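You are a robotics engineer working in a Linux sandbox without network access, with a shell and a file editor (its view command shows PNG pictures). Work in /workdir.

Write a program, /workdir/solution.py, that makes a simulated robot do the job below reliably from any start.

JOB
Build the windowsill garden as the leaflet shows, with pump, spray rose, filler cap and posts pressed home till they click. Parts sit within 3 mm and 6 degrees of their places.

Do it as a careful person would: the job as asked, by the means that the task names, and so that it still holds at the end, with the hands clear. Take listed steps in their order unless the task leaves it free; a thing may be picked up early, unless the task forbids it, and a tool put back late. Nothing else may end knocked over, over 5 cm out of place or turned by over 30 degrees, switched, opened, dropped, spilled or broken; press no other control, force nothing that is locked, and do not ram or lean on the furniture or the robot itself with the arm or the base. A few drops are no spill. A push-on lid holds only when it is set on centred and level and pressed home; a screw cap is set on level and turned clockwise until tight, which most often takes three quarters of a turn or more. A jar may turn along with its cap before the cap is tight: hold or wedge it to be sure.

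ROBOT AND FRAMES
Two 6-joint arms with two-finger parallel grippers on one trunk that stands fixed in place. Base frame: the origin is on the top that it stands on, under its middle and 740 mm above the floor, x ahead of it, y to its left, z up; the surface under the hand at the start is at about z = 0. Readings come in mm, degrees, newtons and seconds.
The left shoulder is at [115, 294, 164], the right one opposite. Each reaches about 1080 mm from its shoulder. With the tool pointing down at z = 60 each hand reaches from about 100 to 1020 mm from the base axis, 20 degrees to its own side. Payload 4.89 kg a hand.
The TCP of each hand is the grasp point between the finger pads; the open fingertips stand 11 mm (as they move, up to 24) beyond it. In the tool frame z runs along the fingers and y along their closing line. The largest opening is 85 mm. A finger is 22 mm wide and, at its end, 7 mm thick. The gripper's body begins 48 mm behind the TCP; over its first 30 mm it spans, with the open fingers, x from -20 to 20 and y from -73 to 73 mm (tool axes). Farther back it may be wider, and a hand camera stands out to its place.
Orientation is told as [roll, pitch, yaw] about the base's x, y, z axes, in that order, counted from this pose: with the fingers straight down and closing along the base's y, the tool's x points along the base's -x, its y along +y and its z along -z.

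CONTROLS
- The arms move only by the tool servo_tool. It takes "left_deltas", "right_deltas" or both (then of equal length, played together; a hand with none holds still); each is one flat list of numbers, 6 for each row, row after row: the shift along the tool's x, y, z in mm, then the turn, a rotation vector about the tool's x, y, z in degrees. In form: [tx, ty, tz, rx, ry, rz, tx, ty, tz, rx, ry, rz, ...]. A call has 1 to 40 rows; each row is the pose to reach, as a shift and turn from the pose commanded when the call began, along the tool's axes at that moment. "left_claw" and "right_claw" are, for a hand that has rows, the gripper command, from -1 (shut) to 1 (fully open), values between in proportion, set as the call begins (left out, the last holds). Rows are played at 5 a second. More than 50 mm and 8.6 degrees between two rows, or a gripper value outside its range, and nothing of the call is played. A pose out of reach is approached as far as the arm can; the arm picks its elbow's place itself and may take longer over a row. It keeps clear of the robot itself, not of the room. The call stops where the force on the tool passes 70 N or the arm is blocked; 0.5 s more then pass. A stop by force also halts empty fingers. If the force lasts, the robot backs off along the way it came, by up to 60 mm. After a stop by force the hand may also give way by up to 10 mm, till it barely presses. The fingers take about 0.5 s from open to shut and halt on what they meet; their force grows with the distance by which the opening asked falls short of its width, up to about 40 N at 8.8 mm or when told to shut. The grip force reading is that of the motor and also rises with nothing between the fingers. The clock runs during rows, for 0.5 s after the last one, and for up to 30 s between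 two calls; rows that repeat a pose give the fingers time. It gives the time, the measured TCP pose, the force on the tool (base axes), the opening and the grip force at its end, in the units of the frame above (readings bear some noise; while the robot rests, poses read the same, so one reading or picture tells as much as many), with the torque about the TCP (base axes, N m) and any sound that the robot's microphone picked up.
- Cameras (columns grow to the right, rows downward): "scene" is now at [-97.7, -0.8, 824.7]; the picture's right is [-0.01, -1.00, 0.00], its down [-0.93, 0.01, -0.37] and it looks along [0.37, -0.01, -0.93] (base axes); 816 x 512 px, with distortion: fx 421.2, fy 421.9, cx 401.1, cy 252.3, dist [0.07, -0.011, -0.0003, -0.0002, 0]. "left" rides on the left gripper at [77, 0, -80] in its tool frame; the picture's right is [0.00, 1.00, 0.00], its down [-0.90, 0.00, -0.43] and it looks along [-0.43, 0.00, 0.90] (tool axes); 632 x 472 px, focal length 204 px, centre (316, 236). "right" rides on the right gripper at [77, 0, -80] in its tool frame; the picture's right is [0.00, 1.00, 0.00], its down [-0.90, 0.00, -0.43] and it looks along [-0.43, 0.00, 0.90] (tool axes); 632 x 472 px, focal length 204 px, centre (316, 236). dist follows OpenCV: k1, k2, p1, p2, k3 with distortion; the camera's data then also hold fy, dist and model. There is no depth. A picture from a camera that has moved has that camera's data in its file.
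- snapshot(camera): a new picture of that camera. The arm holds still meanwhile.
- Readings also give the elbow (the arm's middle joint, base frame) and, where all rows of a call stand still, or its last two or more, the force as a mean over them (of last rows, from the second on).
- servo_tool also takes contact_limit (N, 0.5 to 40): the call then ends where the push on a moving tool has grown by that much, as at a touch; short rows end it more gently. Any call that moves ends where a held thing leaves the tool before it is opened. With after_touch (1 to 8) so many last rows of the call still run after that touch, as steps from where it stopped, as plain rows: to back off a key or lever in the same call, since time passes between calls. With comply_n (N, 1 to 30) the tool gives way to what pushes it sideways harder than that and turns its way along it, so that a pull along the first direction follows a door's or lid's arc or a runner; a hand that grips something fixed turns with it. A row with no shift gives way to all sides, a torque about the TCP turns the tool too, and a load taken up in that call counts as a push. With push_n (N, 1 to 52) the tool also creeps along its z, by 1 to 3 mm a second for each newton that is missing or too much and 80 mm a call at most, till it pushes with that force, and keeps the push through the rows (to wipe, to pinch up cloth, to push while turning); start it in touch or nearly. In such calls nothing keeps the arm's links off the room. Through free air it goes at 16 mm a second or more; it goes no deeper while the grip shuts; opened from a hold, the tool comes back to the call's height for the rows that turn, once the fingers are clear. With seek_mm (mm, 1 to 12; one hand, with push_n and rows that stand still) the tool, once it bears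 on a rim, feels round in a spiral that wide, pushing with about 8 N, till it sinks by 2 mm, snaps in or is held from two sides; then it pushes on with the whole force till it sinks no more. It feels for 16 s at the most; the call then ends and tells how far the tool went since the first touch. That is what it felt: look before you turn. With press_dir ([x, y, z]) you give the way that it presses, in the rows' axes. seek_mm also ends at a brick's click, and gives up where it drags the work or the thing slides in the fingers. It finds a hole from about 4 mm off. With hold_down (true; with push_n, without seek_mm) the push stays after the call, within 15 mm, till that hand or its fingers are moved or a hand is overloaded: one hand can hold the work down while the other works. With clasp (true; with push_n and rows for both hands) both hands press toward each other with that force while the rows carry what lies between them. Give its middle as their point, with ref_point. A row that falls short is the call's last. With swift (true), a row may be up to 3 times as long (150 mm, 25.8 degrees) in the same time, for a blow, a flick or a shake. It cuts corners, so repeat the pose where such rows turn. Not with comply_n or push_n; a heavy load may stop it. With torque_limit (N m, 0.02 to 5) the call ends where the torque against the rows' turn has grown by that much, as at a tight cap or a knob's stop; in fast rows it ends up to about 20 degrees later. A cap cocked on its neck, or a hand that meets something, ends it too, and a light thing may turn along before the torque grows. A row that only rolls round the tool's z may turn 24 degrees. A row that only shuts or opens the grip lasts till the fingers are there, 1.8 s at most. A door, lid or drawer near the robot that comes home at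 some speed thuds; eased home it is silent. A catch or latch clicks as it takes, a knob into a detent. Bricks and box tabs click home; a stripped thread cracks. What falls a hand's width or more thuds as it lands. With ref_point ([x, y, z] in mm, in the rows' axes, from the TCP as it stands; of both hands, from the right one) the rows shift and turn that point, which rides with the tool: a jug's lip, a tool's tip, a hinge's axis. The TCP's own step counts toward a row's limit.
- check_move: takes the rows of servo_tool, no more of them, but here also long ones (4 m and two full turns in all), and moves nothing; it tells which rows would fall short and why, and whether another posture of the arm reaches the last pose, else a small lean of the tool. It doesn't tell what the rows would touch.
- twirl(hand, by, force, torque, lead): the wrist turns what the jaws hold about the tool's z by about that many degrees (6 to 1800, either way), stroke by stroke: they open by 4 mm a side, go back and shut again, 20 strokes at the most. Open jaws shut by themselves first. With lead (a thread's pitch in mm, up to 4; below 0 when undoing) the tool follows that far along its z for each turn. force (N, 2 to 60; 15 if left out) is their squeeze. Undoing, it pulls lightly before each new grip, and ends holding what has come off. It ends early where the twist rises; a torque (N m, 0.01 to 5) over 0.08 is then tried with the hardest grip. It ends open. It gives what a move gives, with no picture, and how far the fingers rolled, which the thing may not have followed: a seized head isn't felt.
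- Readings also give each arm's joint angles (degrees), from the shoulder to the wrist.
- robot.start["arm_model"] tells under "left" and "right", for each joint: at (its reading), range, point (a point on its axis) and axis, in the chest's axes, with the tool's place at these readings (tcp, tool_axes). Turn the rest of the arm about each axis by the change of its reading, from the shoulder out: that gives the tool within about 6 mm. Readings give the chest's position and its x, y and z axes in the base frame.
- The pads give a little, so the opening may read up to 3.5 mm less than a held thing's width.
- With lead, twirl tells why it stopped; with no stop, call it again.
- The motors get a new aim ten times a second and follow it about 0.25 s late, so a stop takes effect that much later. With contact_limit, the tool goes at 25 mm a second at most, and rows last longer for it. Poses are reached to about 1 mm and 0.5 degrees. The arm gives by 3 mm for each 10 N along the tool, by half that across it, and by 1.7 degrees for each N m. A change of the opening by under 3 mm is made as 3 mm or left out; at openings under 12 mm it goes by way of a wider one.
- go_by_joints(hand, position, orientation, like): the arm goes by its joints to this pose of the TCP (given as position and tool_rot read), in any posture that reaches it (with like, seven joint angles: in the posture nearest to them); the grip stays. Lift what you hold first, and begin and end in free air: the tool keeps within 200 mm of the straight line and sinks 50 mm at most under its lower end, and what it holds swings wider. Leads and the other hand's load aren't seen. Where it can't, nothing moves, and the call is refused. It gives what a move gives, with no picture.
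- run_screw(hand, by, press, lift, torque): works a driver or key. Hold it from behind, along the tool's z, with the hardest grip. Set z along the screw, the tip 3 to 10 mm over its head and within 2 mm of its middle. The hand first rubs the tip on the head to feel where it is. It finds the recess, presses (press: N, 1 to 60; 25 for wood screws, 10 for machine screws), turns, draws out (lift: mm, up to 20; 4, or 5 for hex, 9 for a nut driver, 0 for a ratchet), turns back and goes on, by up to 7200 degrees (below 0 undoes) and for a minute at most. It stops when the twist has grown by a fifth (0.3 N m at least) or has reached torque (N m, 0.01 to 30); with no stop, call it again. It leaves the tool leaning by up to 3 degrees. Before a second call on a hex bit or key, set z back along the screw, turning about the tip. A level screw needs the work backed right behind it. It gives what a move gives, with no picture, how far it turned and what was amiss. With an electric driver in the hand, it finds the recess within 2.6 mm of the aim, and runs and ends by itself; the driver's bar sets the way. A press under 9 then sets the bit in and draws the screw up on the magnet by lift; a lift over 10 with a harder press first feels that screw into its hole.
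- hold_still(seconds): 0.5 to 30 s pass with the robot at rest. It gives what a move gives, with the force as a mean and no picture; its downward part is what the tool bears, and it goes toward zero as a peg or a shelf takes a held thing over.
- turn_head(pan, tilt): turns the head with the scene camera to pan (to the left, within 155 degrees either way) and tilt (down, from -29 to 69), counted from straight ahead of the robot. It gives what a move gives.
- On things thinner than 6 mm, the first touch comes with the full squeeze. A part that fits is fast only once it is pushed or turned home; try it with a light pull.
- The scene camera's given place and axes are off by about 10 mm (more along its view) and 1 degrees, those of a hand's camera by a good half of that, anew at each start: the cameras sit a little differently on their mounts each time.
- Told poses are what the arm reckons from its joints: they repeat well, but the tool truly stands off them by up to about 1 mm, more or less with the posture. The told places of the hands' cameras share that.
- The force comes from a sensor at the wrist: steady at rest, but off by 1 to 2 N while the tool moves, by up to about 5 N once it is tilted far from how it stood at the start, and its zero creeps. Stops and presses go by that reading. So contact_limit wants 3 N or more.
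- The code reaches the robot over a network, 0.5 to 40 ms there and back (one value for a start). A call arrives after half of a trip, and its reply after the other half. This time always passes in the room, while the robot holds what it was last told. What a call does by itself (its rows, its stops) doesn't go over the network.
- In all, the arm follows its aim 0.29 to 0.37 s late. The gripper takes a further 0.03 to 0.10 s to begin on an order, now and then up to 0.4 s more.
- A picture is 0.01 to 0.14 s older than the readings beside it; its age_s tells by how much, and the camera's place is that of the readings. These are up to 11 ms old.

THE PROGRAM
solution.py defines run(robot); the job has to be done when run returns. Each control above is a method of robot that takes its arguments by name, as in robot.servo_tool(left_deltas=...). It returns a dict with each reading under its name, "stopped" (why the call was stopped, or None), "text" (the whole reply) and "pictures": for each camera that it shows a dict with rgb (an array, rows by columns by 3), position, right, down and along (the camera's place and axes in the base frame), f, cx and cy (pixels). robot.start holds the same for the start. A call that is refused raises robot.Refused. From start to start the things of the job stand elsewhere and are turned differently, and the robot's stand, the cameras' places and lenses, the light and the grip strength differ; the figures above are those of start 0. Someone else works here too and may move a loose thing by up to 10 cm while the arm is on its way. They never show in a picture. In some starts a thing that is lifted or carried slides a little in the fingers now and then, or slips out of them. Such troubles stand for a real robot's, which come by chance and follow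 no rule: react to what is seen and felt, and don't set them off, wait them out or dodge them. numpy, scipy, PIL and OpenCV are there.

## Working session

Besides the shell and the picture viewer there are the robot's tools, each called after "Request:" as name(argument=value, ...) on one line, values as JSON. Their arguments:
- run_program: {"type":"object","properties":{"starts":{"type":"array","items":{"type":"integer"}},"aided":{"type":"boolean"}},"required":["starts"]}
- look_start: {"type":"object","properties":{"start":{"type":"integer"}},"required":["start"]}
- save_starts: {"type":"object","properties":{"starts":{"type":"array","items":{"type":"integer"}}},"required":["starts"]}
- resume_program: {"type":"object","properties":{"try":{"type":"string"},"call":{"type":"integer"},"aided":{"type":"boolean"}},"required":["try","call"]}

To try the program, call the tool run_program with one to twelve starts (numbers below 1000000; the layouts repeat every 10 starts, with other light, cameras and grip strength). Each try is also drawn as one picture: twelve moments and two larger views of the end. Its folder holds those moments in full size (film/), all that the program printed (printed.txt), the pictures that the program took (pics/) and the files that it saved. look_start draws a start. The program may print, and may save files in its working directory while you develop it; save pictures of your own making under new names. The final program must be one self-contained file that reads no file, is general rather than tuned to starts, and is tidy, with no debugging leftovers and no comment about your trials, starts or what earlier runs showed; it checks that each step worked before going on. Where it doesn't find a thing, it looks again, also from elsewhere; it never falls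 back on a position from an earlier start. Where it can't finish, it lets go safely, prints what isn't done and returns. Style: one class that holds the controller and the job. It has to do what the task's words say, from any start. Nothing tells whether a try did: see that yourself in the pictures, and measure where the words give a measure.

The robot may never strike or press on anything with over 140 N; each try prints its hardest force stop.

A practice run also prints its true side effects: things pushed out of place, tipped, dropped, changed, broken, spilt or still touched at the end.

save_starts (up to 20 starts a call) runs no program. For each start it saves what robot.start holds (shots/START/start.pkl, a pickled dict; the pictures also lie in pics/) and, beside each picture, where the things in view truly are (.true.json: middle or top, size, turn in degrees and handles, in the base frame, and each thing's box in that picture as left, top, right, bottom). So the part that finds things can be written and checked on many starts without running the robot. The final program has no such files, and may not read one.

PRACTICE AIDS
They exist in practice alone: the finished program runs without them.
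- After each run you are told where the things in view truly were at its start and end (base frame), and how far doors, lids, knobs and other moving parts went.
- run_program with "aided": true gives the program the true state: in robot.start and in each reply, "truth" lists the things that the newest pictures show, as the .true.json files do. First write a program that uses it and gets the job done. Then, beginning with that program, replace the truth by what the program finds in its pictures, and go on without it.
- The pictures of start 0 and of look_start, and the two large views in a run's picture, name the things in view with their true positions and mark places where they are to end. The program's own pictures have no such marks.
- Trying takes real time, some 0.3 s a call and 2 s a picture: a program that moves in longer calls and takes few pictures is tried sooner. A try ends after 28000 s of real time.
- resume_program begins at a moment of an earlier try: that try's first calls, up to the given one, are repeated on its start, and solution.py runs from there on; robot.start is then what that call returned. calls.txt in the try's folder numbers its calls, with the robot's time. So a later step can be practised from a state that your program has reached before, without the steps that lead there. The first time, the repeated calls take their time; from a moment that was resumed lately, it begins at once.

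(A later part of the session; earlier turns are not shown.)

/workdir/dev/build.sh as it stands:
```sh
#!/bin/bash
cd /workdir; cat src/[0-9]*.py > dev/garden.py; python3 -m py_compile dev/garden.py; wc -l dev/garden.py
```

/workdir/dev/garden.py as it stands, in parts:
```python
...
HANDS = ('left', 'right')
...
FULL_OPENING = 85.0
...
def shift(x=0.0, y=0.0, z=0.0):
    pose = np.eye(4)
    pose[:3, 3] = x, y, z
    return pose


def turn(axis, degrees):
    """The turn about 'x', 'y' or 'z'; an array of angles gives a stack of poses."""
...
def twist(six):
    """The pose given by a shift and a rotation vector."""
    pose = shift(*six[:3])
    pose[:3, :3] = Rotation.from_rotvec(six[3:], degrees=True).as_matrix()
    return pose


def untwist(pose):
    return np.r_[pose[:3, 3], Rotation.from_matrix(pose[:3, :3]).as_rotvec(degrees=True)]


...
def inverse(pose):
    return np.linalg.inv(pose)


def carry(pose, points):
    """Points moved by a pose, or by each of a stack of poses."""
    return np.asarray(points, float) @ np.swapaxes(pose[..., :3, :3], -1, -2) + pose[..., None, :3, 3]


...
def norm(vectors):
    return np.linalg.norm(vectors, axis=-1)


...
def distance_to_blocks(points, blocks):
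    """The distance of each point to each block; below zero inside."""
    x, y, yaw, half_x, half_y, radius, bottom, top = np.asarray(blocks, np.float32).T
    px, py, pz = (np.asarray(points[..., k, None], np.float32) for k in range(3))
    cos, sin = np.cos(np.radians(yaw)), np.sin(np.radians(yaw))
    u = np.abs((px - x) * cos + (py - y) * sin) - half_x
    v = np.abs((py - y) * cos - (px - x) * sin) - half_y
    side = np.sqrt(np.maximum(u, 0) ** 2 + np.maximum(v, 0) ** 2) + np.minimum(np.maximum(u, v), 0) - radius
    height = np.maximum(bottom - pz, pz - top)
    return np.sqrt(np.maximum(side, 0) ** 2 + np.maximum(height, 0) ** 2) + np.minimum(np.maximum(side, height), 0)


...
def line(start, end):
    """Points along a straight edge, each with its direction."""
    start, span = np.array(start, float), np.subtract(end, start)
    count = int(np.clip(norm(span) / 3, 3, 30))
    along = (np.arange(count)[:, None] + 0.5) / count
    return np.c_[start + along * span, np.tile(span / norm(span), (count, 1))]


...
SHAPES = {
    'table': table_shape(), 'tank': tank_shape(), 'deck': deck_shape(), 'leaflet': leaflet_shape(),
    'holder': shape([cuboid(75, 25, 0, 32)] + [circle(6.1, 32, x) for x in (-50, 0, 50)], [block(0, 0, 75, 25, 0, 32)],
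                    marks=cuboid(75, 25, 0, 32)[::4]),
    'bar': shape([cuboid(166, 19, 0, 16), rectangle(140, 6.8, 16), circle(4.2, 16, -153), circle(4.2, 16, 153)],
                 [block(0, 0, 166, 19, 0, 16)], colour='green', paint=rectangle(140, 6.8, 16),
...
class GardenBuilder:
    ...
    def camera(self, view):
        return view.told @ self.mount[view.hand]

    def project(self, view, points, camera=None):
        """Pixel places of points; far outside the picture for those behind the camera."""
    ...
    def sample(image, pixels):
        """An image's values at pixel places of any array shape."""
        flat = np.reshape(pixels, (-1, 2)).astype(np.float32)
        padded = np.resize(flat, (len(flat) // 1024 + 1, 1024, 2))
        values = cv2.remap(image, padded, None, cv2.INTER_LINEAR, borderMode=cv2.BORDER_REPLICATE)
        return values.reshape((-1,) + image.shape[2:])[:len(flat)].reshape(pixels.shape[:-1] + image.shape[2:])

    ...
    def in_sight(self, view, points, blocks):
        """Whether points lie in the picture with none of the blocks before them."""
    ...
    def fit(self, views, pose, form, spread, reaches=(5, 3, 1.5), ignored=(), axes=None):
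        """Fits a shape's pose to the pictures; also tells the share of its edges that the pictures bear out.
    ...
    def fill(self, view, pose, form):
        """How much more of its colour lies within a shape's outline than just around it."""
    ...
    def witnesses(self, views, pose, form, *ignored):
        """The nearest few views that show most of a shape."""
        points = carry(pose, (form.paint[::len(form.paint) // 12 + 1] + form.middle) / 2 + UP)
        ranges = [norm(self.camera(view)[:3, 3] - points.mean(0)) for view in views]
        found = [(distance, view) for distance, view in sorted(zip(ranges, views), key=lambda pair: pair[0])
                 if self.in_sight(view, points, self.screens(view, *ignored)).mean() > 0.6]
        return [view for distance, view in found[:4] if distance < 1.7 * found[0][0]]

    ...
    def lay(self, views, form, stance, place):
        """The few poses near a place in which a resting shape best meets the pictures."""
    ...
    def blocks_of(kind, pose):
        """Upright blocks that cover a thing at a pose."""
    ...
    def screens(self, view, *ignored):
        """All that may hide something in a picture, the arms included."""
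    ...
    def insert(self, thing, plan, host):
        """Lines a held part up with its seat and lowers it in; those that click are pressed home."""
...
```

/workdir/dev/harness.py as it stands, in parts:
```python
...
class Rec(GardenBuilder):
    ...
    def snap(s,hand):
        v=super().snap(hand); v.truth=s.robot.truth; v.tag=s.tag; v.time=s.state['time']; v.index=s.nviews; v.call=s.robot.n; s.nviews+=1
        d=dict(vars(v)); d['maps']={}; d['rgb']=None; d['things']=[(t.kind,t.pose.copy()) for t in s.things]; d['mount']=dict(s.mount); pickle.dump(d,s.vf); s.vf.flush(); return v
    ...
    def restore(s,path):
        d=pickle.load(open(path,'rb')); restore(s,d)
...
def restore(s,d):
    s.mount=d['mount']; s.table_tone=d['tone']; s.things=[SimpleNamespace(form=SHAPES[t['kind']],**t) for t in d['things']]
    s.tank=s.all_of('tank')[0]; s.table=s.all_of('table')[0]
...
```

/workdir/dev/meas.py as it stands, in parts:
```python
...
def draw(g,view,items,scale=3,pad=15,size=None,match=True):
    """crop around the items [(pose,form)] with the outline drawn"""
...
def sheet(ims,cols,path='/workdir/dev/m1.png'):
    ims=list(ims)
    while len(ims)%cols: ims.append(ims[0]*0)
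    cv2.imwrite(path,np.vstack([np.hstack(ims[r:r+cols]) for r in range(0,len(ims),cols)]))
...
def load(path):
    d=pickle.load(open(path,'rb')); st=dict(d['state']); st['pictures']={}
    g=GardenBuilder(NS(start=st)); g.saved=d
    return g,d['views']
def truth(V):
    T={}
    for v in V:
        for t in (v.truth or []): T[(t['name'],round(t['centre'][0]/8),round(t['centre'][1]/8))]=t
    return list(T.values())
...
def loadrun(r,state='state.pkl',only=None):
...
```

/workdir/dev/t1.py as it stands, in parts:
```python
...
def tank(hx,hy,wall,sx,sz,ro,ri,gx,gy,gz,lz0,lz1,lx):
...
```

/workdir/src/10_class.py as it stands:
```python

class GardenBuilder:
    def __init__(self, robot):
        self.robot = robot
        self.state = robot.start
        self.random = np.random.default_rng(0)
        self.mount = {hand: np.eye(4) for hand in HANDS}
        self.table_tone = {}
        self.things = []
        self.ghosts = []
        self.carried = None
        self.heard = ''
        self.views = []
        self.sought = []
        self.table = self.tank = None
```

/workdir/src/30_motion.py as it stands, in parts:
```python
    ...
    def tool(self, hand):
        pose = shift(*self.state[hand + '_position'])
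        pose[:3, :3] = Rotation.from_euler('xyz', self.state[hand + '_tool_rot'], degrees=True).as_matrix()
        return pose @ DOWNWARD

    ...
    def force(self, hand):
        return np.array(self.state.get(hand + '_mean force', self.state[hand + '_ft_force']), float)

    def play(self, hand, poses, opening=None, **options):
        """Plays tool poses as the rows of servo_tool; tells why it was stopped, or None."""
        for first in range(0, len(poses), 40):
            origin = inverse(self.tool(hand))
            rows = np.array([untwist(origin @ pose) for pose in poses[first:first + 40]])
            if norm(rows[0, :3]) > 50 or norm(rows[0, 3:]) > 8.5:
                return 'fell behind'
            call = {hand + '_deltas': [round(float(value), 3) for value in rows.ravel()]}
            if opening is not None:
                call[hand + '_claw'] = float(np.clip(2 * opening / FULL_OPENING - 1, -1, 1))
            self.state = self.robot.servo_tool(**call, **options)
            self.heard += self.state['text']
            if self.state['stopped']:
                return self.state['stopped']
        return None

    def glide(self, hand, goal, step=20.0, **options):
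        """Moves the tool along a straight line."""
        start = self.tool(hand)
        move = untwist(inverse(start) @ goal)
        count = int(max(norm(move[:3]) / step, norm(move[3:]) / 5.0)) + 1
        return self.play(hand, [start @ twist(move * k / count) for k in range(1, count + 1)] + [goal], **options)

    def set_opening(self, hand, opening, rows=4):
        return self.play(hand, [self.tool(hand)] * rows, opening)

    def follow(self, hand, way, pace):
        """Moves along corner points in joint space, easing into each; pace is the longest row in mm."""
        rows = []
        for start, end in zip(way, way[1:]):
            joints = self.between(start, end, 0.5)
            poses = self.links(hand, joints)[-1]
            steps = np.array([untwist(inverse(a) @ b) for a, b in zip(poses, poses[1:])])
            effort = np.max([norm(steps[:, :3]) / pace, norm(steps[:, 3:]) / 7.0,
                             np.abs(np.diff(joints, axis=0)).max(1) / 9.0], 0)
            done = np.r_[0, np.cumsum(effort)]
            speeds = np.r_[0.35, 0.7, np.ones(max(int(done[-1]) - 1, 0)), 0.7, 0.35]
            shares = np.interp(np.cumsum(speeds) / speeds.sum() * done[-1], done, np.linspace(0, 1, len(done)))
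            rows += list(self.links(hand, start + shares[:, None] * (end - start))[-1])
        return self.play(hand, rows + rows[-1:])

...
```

View /workdir/dev/m1.png

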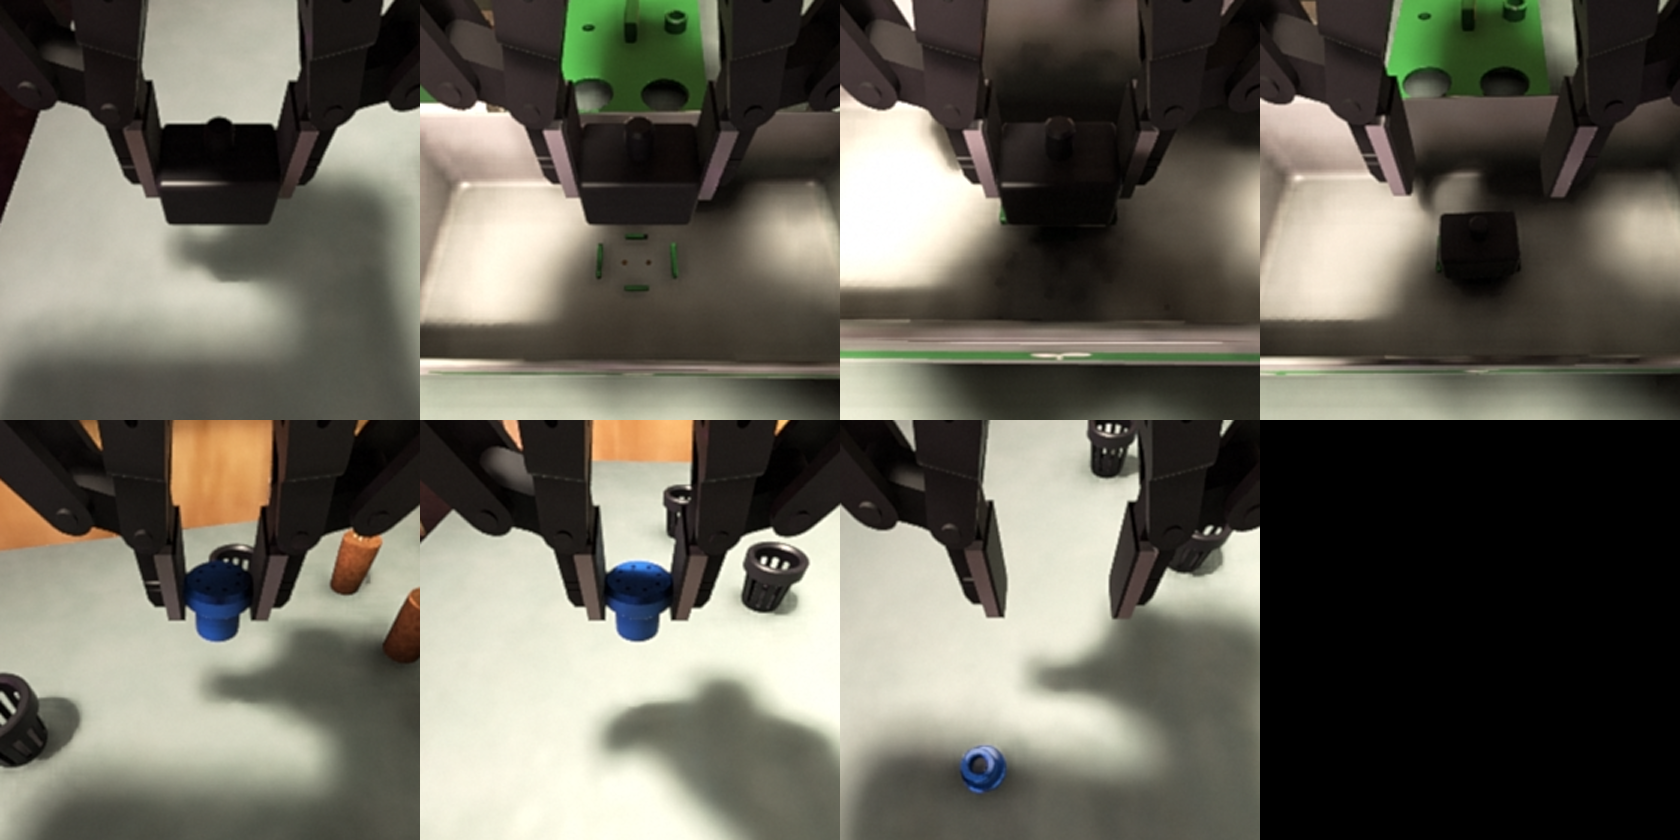

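```bash
cd /workdir/runs/010_start3 && awk '/^# (102|104|96|95) /{p=1} /^# (103|105|106|107|97) /{p=0} p' replies.txt | grep -v -e '^right' -e 'chest' -e 'head pan' -e elbow -e joint | cut -c1-320; cd /workdir/dev; cat > t11.py <<'E'
from meas import *
import json
g,V=loadrun('010_start3')
ims=[]
for i in (31,33):
    v=V[i]; c=g.project(v,carry(g.tank.pose,[[0,0,10]]))[0].astype(int); im=v.rgb[c[1]-45:c[1]+45,c[0]-50:c[0]+50,::-1]
    im=((im/255.)**0.55*255).astype(np.uint8); ims.append(cv2.resize(im[::-1,::-1],None,fx=7,fy=7,interpolation=cv2.INTER_CUBIC))
sheet(ims,2)
print(untwist(g.tank.pose).round(2))
for f in glob.glob('/workdir/shots/3/pics/*.true.json'):
    d=json.load(open(f)); print(f,[t['name'] for t in (d if isinstance(d,list) else d['things'])])
print({t['name'] for v in V for t in v.truth or []})
for v in V:
    for t in v.truth or []:
        if t['name'] not in ('slotted basket','cress pod','growing dome','planting deck','dipstick','lamp bar','small pump'): print(v.index,t)
E
python3 t11.py | cut -c1-330 | head -40
```

```text
# 96 servo_tool {'left_deltas': (2, [0.368, -0.304, 3.412, -0.222, -0.255, 0.467])} 
 time: 241.1
left_position: [539.8, -139.1, 43.3]
left_tool_rot: [0.7, 0.1, -91.5]
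left_ft_force: [0.3, 0.3, -0.7]
left_ft_torque: [-0.05, 0.03, 0.0]
left_finger_gap: 44.0
left_gripper_force: 37.0
# 102 servo_tool {'left_deltas': (4, [-0.0, 0.0, 0.0, 0.0, -0.0, -0.0]), 'left_claw': 0.22352941176470598} 
 time: 253.8
left_position: [540.1, -141.7, 34.8]
left_tool_rot: [0.3, -0.6, -91.5]
left_ft_force: [0.1, 0.4, 0.0]
left_mean force: [0.03, 0.48, -0.07]
left_ft_torque: [-0.08, 0.0, -0.01]
left_finger_gap: 52.1
left_gripper_force: 0.1
# 104 servo_tool {'left_deltas': (5, [-0.262, 1.309, -74.988, -0.0, -0.0, 0.0])} 
 time: 257.5
left_position: [539.9, -139.2, 104.8]
left_tool_rot: [1.0, -0.2, -91.8]
left_ft_force: [0.3, 0.8, -0.3]
left_ft_torque: [-0.13, 0.02, -0.02]
left_finger_gap: 52.4
left_gripper_force: 0.0
[ 539.56 -140.23    0.16    0.      0.    178.93]
/workdir/shots/3/pics/000_scene.true.json ['planting deck', 'slotted basket', 'cress pod', 'growing dome', 'slotted basket', 'cress pod', 'growing dome', 'slotted basket', 'cress pod', 'growing dome', 'slotted basket', 'cress pod', 'growing dome', 'dipstick', 'lamp bar', 'small pump']
/workdir/shots/3/pics/000_right.true.json ['planting deck', 'slotted basket', 'cress pod', 'growing dome', 'slotted basket', 'cress pod', 'growing dome', 'slotted basket', 'cress pod', 'growing dome', 'slotted basket', 'cress pod', 'growing dome', 'dipstick', 'lamp bar', 'small pump']
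/workdir/shots/3/pics/000_left.true.json ['planting deck', 'slotted basket', 'cress pod', 'growing dome', 'slotted basket', 'cress pod', 'growing dome', 'slotted basket', 'cress pod', 'growing dome', 'slotted basket', 'cress pod', 'growing dome', 'dipstick', 'lamp bar', 'small pump']
{'small pump', 'dipstick', 'growing dome', 'slotted basket', 'cress pod', 'planting deck', 'lamp bar'}
```

View /workdir/dev/m1.png

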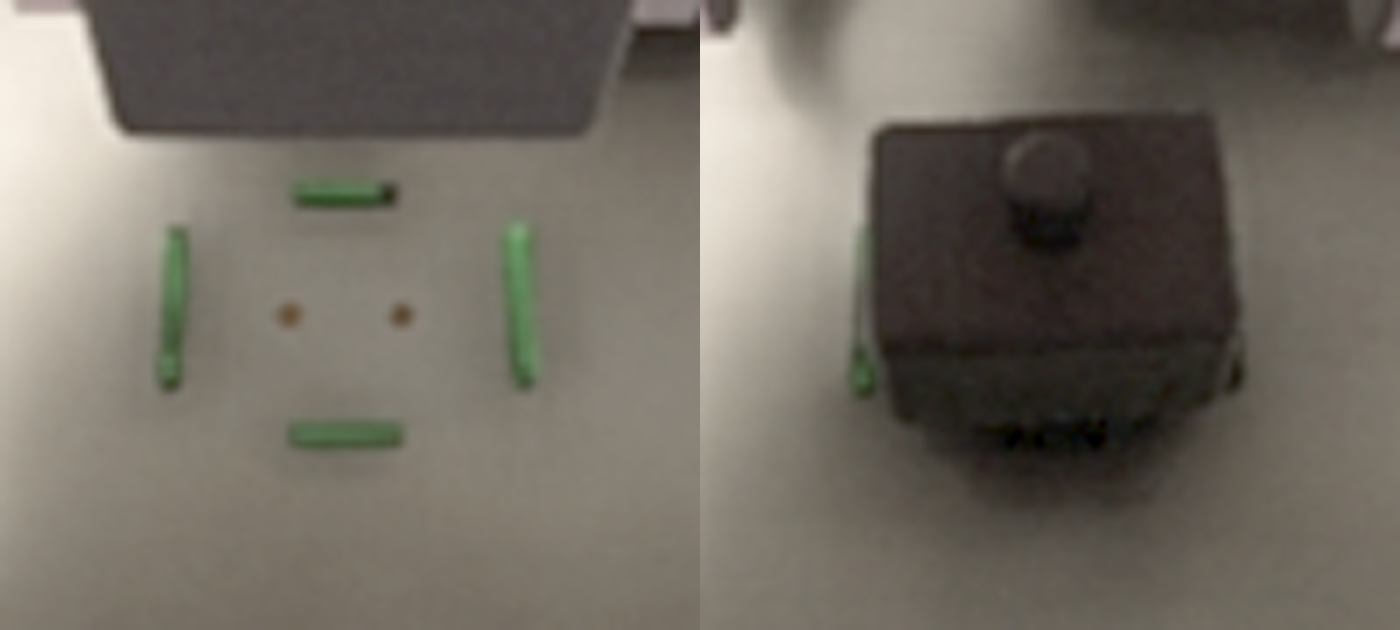

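```bash
cd /workdir/dev; cat > t11.py <<'E'
from meas import *
for run in ('010_start3','010_start0'):
  g,V=loadrun(run,'state0.pkl')
  T=g.tank.pose
  W=[v for v in V[:32] if norm(g.camera(v)[:3,3]-T[:3,3])<300 and g.in_sight(v,carry(T,[[0,0,6]]),g.screens(v))[0]]
  print([v.index for v in W])
  # photo-consistency: redness of the dots, greenness of the ribs
  def val(P,col):
    out=[]
    for v in W:
        ok=g.in_sight(v,carry(T,P),g.blocks_of('tank',T))
        c=np.log(g.sample(v.rgb.astype(np.float32),g.project(v,carry(T,P)))+10)
        s=(c[:,0]-c[:,2]) if col=='r' else (c[:,1]-(c[:,0]+c[:,2])/2)
        if ok.all(): out.append(s.mean())
    return np.mean(out)
  for x in (7,8,9): print('dots',x,[(z,round(val([[x,0,z],[-x,0,z]],'r'),2)) for z in range(1,11)])
  for y in (17,18,19,20): print('ribs y',y,[(z,round(val([[x,s*y,z] for s in(-1,1) for x in (-4,0,4)],'g'),2)) for z in range(2,13)])
  for x in (23,24,25,26): print('ribs x',x,[(z,round(val([[s*x,y,z] for s in(-1,1) for y in (-6,0,6)],'g'),2)) for z in range(2,13)])
E
python3 t11.py | sed 's/np.float32//g; s/[()]//g'
```

```text
[8, 9, 10, 11, 13, 14, 15, 16, 31]
dots 7 [1, 0.15, 2, 0.16, 3, 0.18, 4, 0.22, 5, 0.23, 6, 0.23, 7, 0.22, 8, 0.21, 9, 0.19, 10, 0.17]
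dots 8 [1, 0.14, 2, 0.17, 3, 0.2, 4, 0.24, 5, 0.3, 6, 0.31, 7, 0.29, 8, 0.24, 9, 0.21, 10, 0.18]
dots 9 [1, 0.15, 2, 0.16, 3, 0.18, 4, 0.21, 5, 0.23, 6, 0.24, 7, 0.23, 8, 0.2, 9, 0.18, 10, 0.17]
ribs y 17 [2, 0.17, 3, 0.2, 4, 0.21, 5, 0.22, 6, 0.23, 7, 0.27, 8, 0.3, 9, 0.28, 10, 0.26, 11, 0.23, 12, 0.2]
ribs y 18 [2, 0.19, 3, 0.21, 4, 0.25, 5, 0.32, 6, 0.36, 7, 0.39, 8, 0.37, 9, 0.34, 10, 0.31, 11, 0.26, 12, 0.22]
ribs y 19 [2, 0.17, 3, 0.21, 4, 0.28, 5, 0.32, 6, 0.36, 7, 0.38, 8, 0.36, 9, 0.33, 10, 0.3, 11, 0.26, 12, 0.22]
ribs y 20 [2, 0.18, 3, 0.21, 4, 0.23, 5, 0.24, 6, 0.24, 7, 0.26, 8, 0.27, 9, 0.26, 10, 0.23, 11, 0.21, 12, 0.19]
ribs x 23 [2, 0.16, 3, 0.17, 4, 0.18, 5, 0.19, 6, 0.22, 7, 0.28, 8, 0.36, 9, 0.43, 10, 0.42, 11, 0.34, 12, 0.29]
ribs x 24 [2, 0.18, 3, 0.19, 4, 0.22, 5, 0.26, 6, 0.34, 7, 0.41, 8, 0.46, 9, 0.46, 10, 0.41, 11, 0.37, 12, 0.33]
ribs x 25 [2, 0.18, 3, 0.22, 4, 0.29, 5, 0.34, 6, 0.36, 7, 0.38, 8, 0.43, 9, 0.46, 10, 0.42, 11, 0.36, 12, 0.31]
ribs x 26 [2, 0.24, 3, 0.24, 4, 0.25, 5, 0.26, 6, 0.27, 7, 0.29, 8, 0.33, 9, 0.36, 10, 0.37, 11, 0.32, 12, 0.26]
[8, 9, 10, 11, 13, 14, 15, 16]
dots 7 [1, 0.06, 2, 0.07, 3, 0.08, 4, 0.1, 5, 0.12, 6, 0.12, 7, 0.12, 8, 0.11, 9, 0.09, 10, 0.08]
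dots 8 [1, 0.05, 2, 0.07, 3, 0.08, 4, 0.11, 5, 0.13, 6, 0.15, 7, 0.15, 8, 0.13, 9, 0.1, 10, 0.08]
dots 9 [1, 0.05, 2, 0.06, 3, 0.08, 4, 0.1, 5, 0.11, 6, 0.12, 7, 0.12, 8, 0.11, 9, 0.1, 10, 0.08]
ribs y 17 [2, 0.15, 3, 0.18, 4, 0.2, 5, 0.21, 6, 0.23, 7, 0.26, 8, 0.29, 9, 0.31, 10, 0.3, 11, 0.28, 12, 0.25]
ribs y 18 [2, 0.14, 3, 0.18, 4, 0.23, 5, 0.28, 6, 0.34, 7, 0.39, 8, 0.41, 9, 0.4, 10, 0.37, 11, 0.33, 12, 0.27]
ribs y 19 [2, 0.14, 3, 0.17, 4, 0.22, 5, 0.29, 6, 0.36, 7, 0.4, 8, 0.41, 9, 0.39, 10, 0.36, 11, 0.32, 12, 0.27]
ribs y 20 [2, 0.14, 3, 0.17, 4, 0.22, 5, 0.25, 6, 0.26, 7, 0.27, 8, 0.28, 9, 0.28, 10, 0.27, 11, 0.25, 12, 0.23]
ribs x 23 [2, 0.14, 3, 0.16, 4, 0.18, 5, 0.19, 6, 0.22, 7, 0.28, 8, 0.35, 9, 0.45, 10, 0.49, 11, 0.43, 12, 0.35]
ribs x 24 [2, 0.11, 3, 0.12, 4, 0.15, 5, 0.19, 6, 0.24, 7, 0.34, 8, 0.46, 9, 0.55, 10, 0.52, 11, 0.45, 12, 0.37]
ribs x 25 [2, 0.08, 3, 0.1, 4, 0.13, 5, 0.18, 6, 0.26, 7, 0.35, 8, 0.48, 9, 0.53, 10, 0.51, 11, 0.44, 12, 0.36]
ribs x 26 [2, 0.1, 3, 0.12, 4, 0.16, 5, 0.2, 6, 0.23, 7, 0.28, 8, 0.35, 9, 0.4, 10, 0.42, 11, 0.4, 12, 0.33]
```

```bash
cd /workdir; ls runs/006_start3 runs/007* 2>/dev/null | head -30; ls dev/*.png; tail -5 runs/010_start3/calls.txt
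```

```text
runs/006_start3:
calls.txt
film
film.png
log.pkl
pics
printed.txt
solution.py

runs/007_start3:
calls.txt
film
film.png
log.pkl
pics
printed.txt
solution.py
dev/m1.png
dev/m2.png
121 286.6 s servo_tool
122 288.2 s servo_tool
123 290.2 s servo_tool
124 291.2 s servo_tool
125 291.2 s snapshot
```

```bash
cd /workdir && python3 - <<'E'
import re
p='src/30_motion.py'; s=open(p).read()
a=s.index('    def play(self'); b=s.index('    def follow(self')
s=s[:a]+'''    def play(self, hand, poses, opening=None, **options):
        """Plays tool poses as the rows of servo_tool; tells why it was stopped, or None."""
        for first in range(0, len(poses), 40):
            some = poses[first:first + 40]
            rows = np.array([untwist(inverse(self.aim[hand]) @ pose) for pose in some])
            call = {hand + '_deltas': [round(float(value), 4) for value in rows.ravel()]}
            if opening is not None:
                call[hand + '_claw'] = float(np.clip(2 * opening / FULL_OPENING - 1, -1, 1))
            self.state = self.robot.servo_tool(**call, **options)
            self.heard += self.state['text']
            self.aim[hand] = self.tool(hand) if 'commanded pose' in self.state['text'] else some[-1]
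            if self.state['stopped']:
                return self.state['stopped']
        return None

    def glide(self, hand, goal, step=20.0, **options):
        """Moves the tool along a straight line."""
        start = self.aim[hand]
        move = untwist(inverse(start) @ goal)
        count = int(max(norm(move[:3]) / step, norm(move[3:]) / 5.0)) + 1
        return self.play(hand, [start @ twist(move * k / count) for k in range(1, count + 1)] + [goal], **options)

    def set_opening(self, hand, opening, rows=4):
        return self.play(hand, [self.aim[hand]] * rows, opening)

'''+s[b:]
open(p,'w').write(s)
p='src/10_class.py'; s=open(p).read()
s=s.replace("        self.random =","        self.aim = {hand: self.tool(hand) for hand in HANDS}\n        self.random =")
open(p,'w').write(s)
E
dev/build.sh
cat > solution.py <<'E'
import sys; sys.path.insert(0,'/workdir/dev')
from harness import *
def rep(g,h,tag=''):
    t=[x for x in g.robot.truth or [] if 'pump' in x['name']]
    extra=[l for l in g.state['text'].split('\n') if not l.startswith(('left','right','time','chest','head'))]
    print(tag,g.tool(h)[:3,3].round(1),'F',g.force(h).round(1),'T',g.state[h+'_ft_torque'],t and (t[0]['centre'],t[0]['yaw'],t[0]['foot_top_z']),[e[:60] for e in extra])
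def run(robot):
    g=Rec(robot); g.restore('/workdir/runs/010_start3/state0.pkl'); h='left'
    g.glide(h,shift(0,-1.4,2)@g.aim[h]); g.snap(h); rep(g,h)
    g.glide(h,shift(0,0,-12)@g.aim[h],0.5,contact_limit=3); g.snap(h); rep(g,h)
    for k in range(9):
        g.glide(h,shift(0,0,-2.5)@g.aim[h],1.0); rep(g,h,k)
        if g.force(h)[2]>42: break
    g.snap(h); rep(g,h)
    g.glide(h,shift(0,0,-0.5)@g.tool(h),3); rep(g,h,'unload')
    g.set_opening(h,52); g.glide(h,shift(z=40)@g.aim[h]); g.snap(h); rep(g,h,'free')
    g.glide(h,shift(z=150)@g.aim[h])
    g.glide(h,shift(z=150)@g.aim[h])
    g.glide(h,shift(700,0,0)@g.aim[h],40); rep(g,h,'far'); print(g.aim[h][:3,3],g.state['text'][-300:])
    g.set_opening(h,52); rep(g,h,'hold')
    g.glide(h,shift(-100,0,0)@g.aim[h],40); rep(g,h,'back');print(g.aim[h][:3,3])
E
```

```text
1377 dev/garden.py
```

Request:
resume_program(try="010_start3", call=96, aided=true)

```text
start 3: the program ran to its end; ended at 272 s after 23 calls; force stops 0; side effects: none; picture: runs/011_start3/film.png
truly, at the start (base frame, mm): planting deck middle [540.0, -395.0, 16.0], turned 87.0 degrees; slotted basket middle [774.0, 102.0, 23.0], turned 49.0 degrees; cress pod middle [842.0, -139.0, 32.0], turned -28.0 degrees; growing dome middle [341.0, 90.0, 22.0], turned -111.0 degrees; slotted basket middle [1011.0, -18.0, 23.0], turned 178.0 degrees; cress pod middle [911.0, -131.0, 32.0], turned 60.0 degrees; growing dome middle [416.0, 6.0, 22.0], turned -100.0 degrees; slotted basket middle [756.0, -182.0, 23.0], turned -164.0 degrees; cress pod middle [1002.0, -132.0, 32.0], turned 124.0 degrees; growing dome middle [348.0, -333.0, 22.0], turned -149.0 degrees; slotted basket middle [903.0, 162.0, 23.0], turned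 108.0 degrees; cress pod middle [760.0, -28.0, 32.0], turned -153.0 degrees; growing dome middle [7.0, -117.0, 22.0], turned 18.0 degrees; dipstick middle [403.0, -254.0, 35.0], turned 91.0 degrees; lamp bar middle [119.0, -171.0, 8.0], turned -96.0 degrees; small pump middle [524.0, 79.0, 16.0], turned 45.0 degrees
truly, at the end (base frame, mm): planting deck middle [540.0, -395.0, 16.0], turned 87.0 degrees; slotted basket middle [774.0, 102.0, 23.0], turned 49.0 degrees; cress pod middle [842.0, -139.0, 32.0], turned -28.0 degrees; growing dome middle [341.0, 90.0, 22.0], turned -111.0 degrees; slotted basket middle [1011.0, -18.0, 23.0], turned 178.0 degrees; cress pod middle [911.0, -131.0, 32.0], turned 60.0 degrees; growing dome middle [416.0, 6.0, 22.0], turned -100.0 degrees; slotted basket middle [756.0, -182.0, 23.0], turned -164.0 degrees; cress pod middle [1002.0, -132.0, 32.0], turned 124.0 degrees; growing dome middle [348.0, -333.0, 22.0], turned -149.0 degrees; slotted basket middle [903.0, 162.0, 23.0], turned 108.0 degrees; cress pod middle [760.0, -28.0, 32.0], turned -153.0 degrees; growing dome middle [7.0, -117.0, 22.0], turned 18.0 degrees; dipstick middle [403.0, -254.0, 35.0], turned 91.0 degrees; lamp bar middle [119.0, -171.0, 8.0], turned -96.0 degrees; small pump middle [540.0, -140.0, 26.0], turned -2.0 degrees
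 [ 539.8 -140.1   45.3] F [ 0.4  0.4 -0.7] T [-0.07, 0.06, 0.0] ([540.0, -139.0, 33.0], -1.0, [13.0, 53.0]) []
 [ 539.9 -140.    42.1] F [0.3 0.2 0.7] T [-0.05, 0.04, 0.0] ([540.0, -139.0, 30.0], -1.0, [10.0, 50.0]) ['stopped in row 11 (left hand): the force on the tool changed']
0 [ 539.9 -140.    42.1] F [-0.7  0.8  4.1] T [0.03, 0.1, 0.02] ([540.0, -139.0, 30.0], -1.0, [10.0, 50.0]) []
1 [ 540.  -140.1   42. ] F [-2.5  2.1 10.4] T [0.15, 0.16, 0.03] ([540.0, -139.0, 30.0], -1.0, [10.0, 50.0]) []
2 [ 540.  -140.2   42. ] F [-3.2  2.5 14.5] T [0.29, 0.24, 0.04] ([540.0, -139.0, 30.0], -1.0, [9.0, 50.0]) []
3 [ 540.1 -140.4   41.6] F [-4.3  3.1 19.9] T [0.37, 0.27, 0.05] ([540.0, -140.0, 30.0], -1.0, [9.0, 50.0]) []
4 [ 540.1 -141.    40.3] F [-4.3  0.6 21. ] T [0.32, 0.34, 0.03] ([540.0, -141.0, 29.0], -1.0, [8.0, 50.0]) []
5 [ 539.8 -140.4   36.8] F [-5.6  4.8 20.5] T [-0.27, 0.25, 0.01] ([540.0, -140.0, 26.0], -2.0, [6.0, 46.0]) ['heard: snap']
6 [ 539.8 -140.4   36.8] F [-6.   4.1 24.7] T [-0.17, 0.26, 0.0] ([540.0, -140.0, 26.0], -2.0, [6.0, 46.0]) []
7 [ 539.8 -140.4   36.8] F [-6.6  5.2 28.7] T [-0.15, 0.32, -0.03] ([540.0, -140.0, 26.0], -2.0, [6.0, 46.0]) []
8 [ 539.9 -140.5   36.8] F [-8.6  6.5 34.8] T [-0.07, 0.31, -0.02] ([540.0, -140.0, 26.0], -2.0, [6.0, 46.0]) []
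 [ 539.9 -140.5   36.8] F [-8.6  6.5 34.8] T [-0.07, 0.31, -0.02] ([540.0, -140.0, 26.0], -2.0, [6.0, 46.0]) []
unload [ 539.8 -140.3   36.8] F [0.4 1.4 0.4] T [-0.15, 0.01, 0.03] ([540.0, -140.0, 26.0], -2.0, [6.0, 46.0]) []
free [ 539.7 -140.2   76.3] F [ 0.2  0.6 -0.7] T [-0.1, 0.02, -0.01] ([540.0, -140.0, 26.0], -2.0, [6.0, 46.0]) []
far [ 626.  -139.2  376. ] F [-0.2  0.6 -0.3] T [-0.1, -0.04, 0.0] ([540.0, -140.0, 26.0], -2.0, [6.0, 46.0]) []
[1239.9 -140.5  376.3] ce: 0.0
right_joint angles: [-24.6, -24.7, 0.0, 79.7, 55.0, 90.3, -24.7]
right_elbow: [-97.9, -340.1, 549.7]
left joints allow a turn about the tool's z of: [110.0, -230.0]
chest position: [0.0, -0.1, 164.0]
chest axes: [[1.0, 0.0, 0.0], [0.0, 1.0, 0.0], [0.0, 0.0, 1.0]]
head pan, tilt: [-4.4, 56.8]
hold [ 625.9 -139.1  375.9] F [ 0.2  0.3 -0.1] T [-0.06, -0.01, 0.0] ([540.0, -140.0, 26.0], -2.0, [6.0, 46.0]) []
back [ 525.5 -139.3  375.2] F [ 0.4 -0.2 -0.2] T [0.03, 0.07, 0.0] ([540.0, -140.0, 26.0], -2.0, [6.0, 46.0]) []
[1139.9 -140.5  376.3]
```

```bash
cd /workdir && cat > solution.py <<'E'
import sys; sys.path.insert(0,'/workdir/dev')
from harness import *
def rep(g,h,tag=''):
    t=[x for x in g.robot.truth or [] if 'pump' in x['name']]
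    extra=[l for l in g.state['text'].split('\n') if not l.startswith(('left','right','time','chest','head'))]
    print(tag,g.state['time'],g.tool(h)[:3,3].round(1),'F',g.force(h).round(1),'T',g.state[h+'_ft_torque'],t and (t[0]['centre'],t[0]['yaw'],t[0]['foot_top_z']),extra,g.state['stopped'])
def run(robot):
    g=Rec(robot); g.restore('/workdir/runs/010_start3/state0.pkl'); h='left'
    g.glide(h,shift(2,1,2)@g.aim[h]); rep(g,h)
    g.glide(h,shift(0,0,-12)@g.aim[h],0.5,contact_limit=3); rep(g,h)
    g.play(h,[g.aim[h]]*3,push_n=30,seek_mm=4); rep(g,h,'seek'); print({k:v for k,v in g.state.items() if not k.startswith(('left','right','text','truth','chest'))})
    g.aim[h]=g.tool(h)
    g.glide(h,shift(0,0,30)@g.aim[h],1.5,contact_limit=5); rep(g,h,'up')
    g.set_opening(h,52); rep(g,h); g.glide(h,shift(z=40)@g.aim[h]); rep(g,h,'free'); print(g.aim[h][:3,3])
    g.glide(h,shift(z=150)@g.aim[h])
    for n in range(4):
        goal=shift(0,(-1)**n*200,0)@turn('z',0)@g.aim[h]
        rows=[shift(*(goal-g.aim[h])[:3,3]*k)@g.aim[h] for k in (.08,.24,.46,.68,.86,.95,1)]+[goal]*(1+n)
        g.play(h,rows); v=g.snap(h); print(n,(g.tool(h)-goal)[:3,3].round(2),(inverse(goal)@v.told)[:3,3].round(2))
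E
cd dev; cat > t11.py <<'E'
from meas import *
g,V=loadrun('010_start3',only=lambda v:False)
for v in V[::3]: print(v.index,v.hand,untwist(inverse(v.tool)@v.told).round(2))
E
python3 t11.py
```

```text
0 left [ 76.75  -0.51 -80.04 -19.9  -19.8   88.38]
3 left [ 77.19  -0.43 -80.06 -20.09 -20.02  88.32]
6 right [ 76.93   0.44 -80.44 -19.93 -19.86  88.4 ]
9 right [ 76.89   0.54 -80.43 -19.85 -19.87  88.42]
12 right [ 77.08   0.63 -80.4  -20.03 -19.85  88.44]
15 left [ 76.94  -0.37 -80.01 -19.87 -19.92  88.31]
18 left [ 77.13  -0.27 -79.95 -19.84 -19.96  88.33]
21 left [ 76.89  -0.53 -79.98 -20.05 -20.06  88.31]
24 left [ 77.01  -0.29 -80.47 -20.   -20.02  88.48]
27 left [ 76.91  -0.24 -80.06 -19.87 -19.99  88.33]
30 left [ 76.94  -0.31 -80.27 -19.86 -20.04  88.38]
33 left [ 76.9   -0.33 -80.09 -20.09 -20.1   88.32]
36 left [ 76.86   0.19 -79.85 -19.86 -20.05  88.31]
```

Request:
resume_program(try="010_start3", call=96, aided=true)

```text
start 3: the program ran to its end; ended at 277 s after 15 calls; force stops 0; side effects: none; picture: runs/012_start3/film.png
truly, at the start (base frame, mm): planting deck middle [540.0, -395.0, 16.0], turned 87.0 degrees; slotted basket middle [774.0, 102.0, 23.0], turned 49.0 degrees; cress pod middle [842.0, -139.0, 32.0], turned -28.0 degrees; growing dome middle [341.0, 90.0, 22.0], turned -111.0 degrees; slotted basket middle [1011.0, -18.0, 23.0], turned 178.0 degrees; cress pod middle [911.0, -131.0, 32.0], turned 60.0 degrees; growing dome middle [416.0, 6.0, 22.0], turned -100.0 degrees; slotted basket middle [756.0, -182.0, 23.0], turned -164.0 degrees; cress pod middle [1002.0, -132.0, 32.0], turned 124.0 degrees; growing dome middle [348.0, -333.0, 22.0], turned -149.0 degrees; slotted basket middle [903.0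, 162.0, 23.0], turned 108.0 degrees; cress pod middle [760.0, -28.0, 32.0], turned -153.0 degrees; growing dome middle [7.0, -117.0, 22.0], turned 18.0 degrees; dipstick middle [403.0, -254.0, 35.0], turned 91.0 degrees; lamp bar middle [119.0, -171.0, 8.0], turned -96.0 degrees; small pump middle [524.0, 79.0, 16.0], turned 45.0 degrees
truly, at the end (base frame, mm): planting deck middle [540.0, -395.0, 16.0], turned 87.0 degrees; slotted basket middle [774.0, 102.0, 23.0], turned 49.0 degrees; cress pod middle [842.0, -139.0, 32.0], turned -28.0 degrees; growing dome middle [341.0, 90.0, 22.0], turned -111.0 degrees; slotted basket middle [1011.0, -18.0, 23.0], turned 178.0 degrees; cress pod middle [911.0, -131.0, 32.0], turned 60.0 degrees; growing dome middle [416.0, 6.0, 22.0], turned -100.0 degrees; slotted basket middle [756.0, -182.0, 23.0], turned -164.0 degrees; cress pod middle [1002.0, -132.0, 32.0], turned 124.0 degrees; growing dome middle [348.0, -333.0, 22.0], turned -149.0 degrees; slotted basket middle [903.0, 162.0, 23.0], turned 108.0 degrees; cress pod middle [760.0, -28.0, 32.0], turned -153.0 degrees; growing dome middle [7.0, -117.0, 22.0], turned 18.0 degrees; dipstick middle [403.0, -254.0, 35.0], turned 91.0 degrees; lamp bar middle [119.0, -171.0, 8.0], turned -96.0 degrees; small pump middle [538.0, -139.0, 27.0], turned -3.0 degrees
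 242.1 [ 541.4 -137.4   45.8] F [ 0.2  0.3 -0.6] T [-0.07, 0.03, 0.0] ([541.0, -137.0, 33.0], -1.0, [13.0, 54.0]) [] None
 243.7 [ 541.6 -137.3   44.3] F [-0.4  1.1  0.2] T [-0.16, -0.04, 0.0] ([541.0, -137.0, 32.0], -1.0, [12.0, 52.0]) ["stopped in row 6 (left hand): the force on the tool changed by as much as was asked; the commanded pose now lies on the row's line, as far along as the tool got"] stopped in row 6 (left hand): the force on the tool changed by as much as was asked; the commanded pose now lies on the row's line, as far along as the tool got
seek 256.3 [ 538.7 -136.8   39.6] F [-0.6 -0.2 10.8] T [-0.01, -0.02, -0.01] ([538.0, -135.0, 28.0], 0.0, [6.0, 51.0]) ['the left tool went since the first touch: [-2.9, 0.4, -4.6]', 'stopped in row 3 (left hand): it sank and bears again, or is held from two sides; the commanded pose is now the measured one'] stopped in row 3 (left hand): it sank and bears again, or is held from two sides; the commanded pose is now the measured one
{'stopped': 'stopped in row 3 (left hand): it sank and bears again, or is held from two sides; the commanded pose is now the measured one', 'time': 256.3, 'the left tool went since the first touch': [-2.9, 0.4, -4.6], 'head pan, tilt': [-4.4, 56.8], 'stopped in row 3 (left hand)': 'it sank and bears again, or is held from two sides; the commanded pose is now the measured one', 'pictures': {}}
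up 261.1 [ 538.7 -136.7   69.4] F [-0.1  0.3 -0.6] T [-0.05, -0.01, 0.01] ([539.0, -135.0, 58.0], 0.0, [36.0, 80.0]) [] None
 262.8 [ 538.7 -136.7   69.4] F [ 0.   0.2 -0.1] T [-0.05, 0.0, -0.01] ([538.0, -139.0, 27.0], -3.0, [7.0, 47.0]) [] None
free 264.2 [ 538.7 -137.   109.4] F [0.1 0.5 0.1] T [-0.07, 0.01, -0.01] ([538.0, -139.0, 27.0], -3.0, [7.0, 47.0]) [] None
[ 538.7 -136.8  109.6]
0 [0.1 0.  0. ] [ 77.16  -0.05 -80.08]
1 [-0.1 -0.1 -0.7] [ 76.76  -0.45 -79.22]
2 [ 0.3 -0.3 -0.3] [ 76.91  -0.15 -79.61]
3 [-0.1 -0.5 -0.7] [ 76.49  -0.55 -79.55]
```

```bash
cd /workdir
ls runs; cd dev; cat t8.py; cat > t12.py <<'E'
from meas import *
import sys
for run in sys.argv[1:]:
  try: g,V=loadrun(run)
  except Exception as e: print(run,e); continue
  T=truth(V[:8]); g.things=[t for t in g.things if t.kind not in ('pump','basket')]
  for t in T:
    if t['name'] not in('small pump','slotted basket'): continue
    c=np.array(t['centre']); out=[]
    Vs=[v for v in V if any(u['name']==t['name'] and norm(np.array(u['centre'])-c)<2 for u in v.truth or [])]
    pose=shift(*c[:2]); W=[v for v in g.witnesses(Vs,pose,SHAPES['basket'])]
    for v in W[:2]:
      o=[]
      for kind,st in (('basket',0),('pump',1),('pump',0)):
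        f=SHAPES[kind]; best=None
        for p in g.lay([v],f,f.stances[st],np.r_[c[:2],0]):
            p,sup=g.fit([v],p,f,(6,6,0,0,0,0 if kind=='basket' else 8),(4,3,2,1.5)); fl=g.fill(v,p,f)
            if best is None or sup+fl>sum(best): best=(sup,fl)
        o.append('%s%d %.2f %.2f'%(kind[0],st,*best))
      print(run[-6:],t['name'][-4:],'d%.0f'%norm(g.camera(v)[:3,3]-c),' | '.join(o),flush=True)
E
export OMP_NUM_THREADS=1; python3 t12.py 010_start0 010_start3 > o1 & python3 t12.py $(ls ../runs | grep 009) > o2; wait; cat o1 o2
```

```text
002_start1
003_start5
004_start0
005_start0
006_start3
007_start3
008_start0
008_start1
008_start2
008_start3
008_start4
008_start5
008_start6
008_start7
008_start8
008_start9
009_start0
009_start1
009_start6
010_start0
010_start3
011_start3
012_start3
from meas import *
import time
for r in sys.argv[1:]:
    if r.startswith('008'):
        g,V=load(f'/workdir/runs/{r}/views.pkl'); g.views=V; assert g.find_workplace(); g.look_at=lambda *a,**k:print('LOOK'); g.find_posts(g.find_large('holder')); g.find_large('bar')
    else:
        g,V=loadrun(r); g.views=V=V[:18]; g.things=[t for t in g.things if t.kind not in SMALL_PARTS]
    T=truth(V); places=g.free_places(5,6); t0=time.time(); print(r)
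    for k in SMALL_PARTS:
        F=g.sightings(V,k,places,SHAPES[k].stances[k=='pump':][:1]); out=[]
        for sc,p in F[:SHAPES[k].count+2]:
            c=carry(p,[SHAPES[k].middle])[0]; d=min((norm(c[:2]-t['centre'][:2]),t['name'].split()[-1]) for t in T)
            out.append(f"{sc*100:.0f}:"+((f"{d[0]:.1f}" if d[1]==k else d[1][:3]) if d[0]<25 else 'x'))
        print(' ',k,*out,end=';')
    print(f'{time.time()-t0:.0f}s')
start0 sket d247 b0 0.54 0.85 | p1 0.66 0.85 | p0 0.49 0.85
start0 sket d402 b0 0.65 0.85 | p1 0.51 0.84 | p0 0.58 0.85
start0 sket d248 b0 0.43 0.85 | p1 0.63 0.85 | p0 0.53 0.85
start0 sket d247 b0 0.61 0.85 | p1 0.48 0.85 | p0 0.41 0.85
start0 sket d256 b0 0.62 0.85 | p1 0.63 0.85 | p0 0.57 0.85
start0 sket d121 b0 0.53 0.85 | p1 0.43 0.65 | p0 0.38 0.46
start0 sket d196 b0 0.40 0.85 | p1 0.42 0.85 | p0 0.42 0.85
start0 pump d186 b0 0.23 0.85 | p1 0.63 0.85 | p0 0.43 0.82
start0 pump d226 b0 0.29 0.85 | p1 0.62 0.85 | p0 0.43 0.85
start3 sket d168 b0 0.39 0.85 | p1 0.47 0.85 | p0 0.41 0.85
start3 sket d169 b0 0.40 0.85 | p1 0.40 0.85 | p0 0.38 0.85
start3 sket d235 b0 0.68 0.85 | p1 0.53 0.85 | p0 0.51 0.85
start3 sket d252 b0 0.72 0.85 | p1 0.45 0.85 | p0 0.56 0.85
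start3 sket d294 b0 0.60 0.85 | p1 0.54 0.82 | p0 0.52 0.85
start3 sket d297 b0 0.73 0.85 | p1 0.53 0.85 | p0 0.55 0.85
start3 sket d169 b0 0.49 0.85 | p1 0.38 0.85 | p0 0.37 0.85
start3 sket d226 b0 0.69 0.85 | p1 0.51 0.85 | p0 0.49 0.85
start3 pump d124 b0 0.30 0.85 | p1 0.76 0.73 | p0 0.35 0.85
009_start0 [Errno 2] No such file or directory: '/workdir/runs/009_start0/state.pkl'
start1 sket d338 b0 0.67 0.85 | p1 0.64 0.85 | p0 0.66 0.85
start1 sket d407 b0 0.67 0.85 | p1 0.57 0.85 | p0 0.65 0.85
start1 sket d103 b0 0.63 0.85 | p1 0.42 0.85 | p0 0.49 0.59
start1 sket d218 b0 0.68 0.85 | p1 0.50 0.79 | p0 0.55 0.85
start1 sket d268 b0 0.78 0.85 | p1 0.66 0.85 | p0 0.56 0.85
start1 sket d160 b0 0.69 0.85 | p1 0.49 0.85 | p0 0.52 0.84
start1 sket d241 b0 0.71 0.85 | p1 0.58 0.80 | p0 0.59 0.85
start1 pump d229 b0 0.42 0.85 | p1 0.85 0.85 | p0 0.57 0.85
start1 pump d231 b0 0.36 0.79 | p1 0.83 0.85 | p0 0.53 0.84
start6 sket d178 b0 0.68 0.85 | p1 0.42 0.22 | p0 0.44 0.20
start6 sket d238 b0 0.81 0.85 | p1 0.62 0.85 | p0 0.62 0.85
start6 sket d253 b0 0.53 0.85 | p1 0.66 0.85 | p0 0.57 0.85
start6 sket d360 b0 0.69 0.85 | p1 0.49 0.85 | p0 0.58 0.85
start6 sket d336 b0 0.78 0.85 | p1 0.61 0.85 | p0 0.62 0.85
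start6 sket d377 b0 0.83 0.85 | p1 0.71 0.85 | p0 0.74 0.85
start6 sket d320 b0 0.87 0.85 | p1 0.68 0.85 | p0 0.60 0.85
start6 sket d351 b0 0.77 0.85 | p1 0.63 0.85 | p0 0.72 0.85
start6 pump d190 b0 0.27 0.85 | p1 0.76 0.85 | p0 0.62 0.85
start6 pump d251 b0 0.42 0.73 | p1 0.80 0.85 | p0 0.61 0.85
```

```bash
cd /workdir/dev; cat > t13.py <<'E'
from meas import *
import sys
ims=[]
for run in sys.argv[1:]:
  g,V=loadrun(run)
  T=truth(V[:8]); g.things=[t for t in g.things if t.kind not in ('pump','basket')]
  for t in T:
    if t['name'] not in('small pump','slotted basket'): continue
    c=np.array(t['centre']); out=[]
    Vs=[v for v in V if any(u['name']==t['name'] and norm(np.array(u['centre'])-c)<2 for u in v.truth or [])]
    pose=shift(*c[:2]); W=[v for v in g.witnesses(Vs,pose,SHAPES['basket'])]
    for v in W[:1]:
      for kind,st in (('basket',0),('pump',1)):
        f=SHAPES[kind]; best=None
        for p in g.lay([v],f,f.stances[st],np.r_[c[:2],0]):
            p,sup=g.fit([v],p,f,(6,6,0,0,0,0 if kind=='basket' else 8),(4,3,2,1.5)); fl=g.fill(v,p,f)
            if best is None or sup+fl>best[0]: best=(sup+fl,p)
        ims.append(draw(g,v,[(best[1],f)],size=(230,230),pad=10))
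      ims.append(draw(g,v,[(pose,SHAPES['basket'])],size=(230,230),pad=10))
sheet(ims,6)
E
python3 t13.py 010_start0 010_start3
```

```text
(no output)
```

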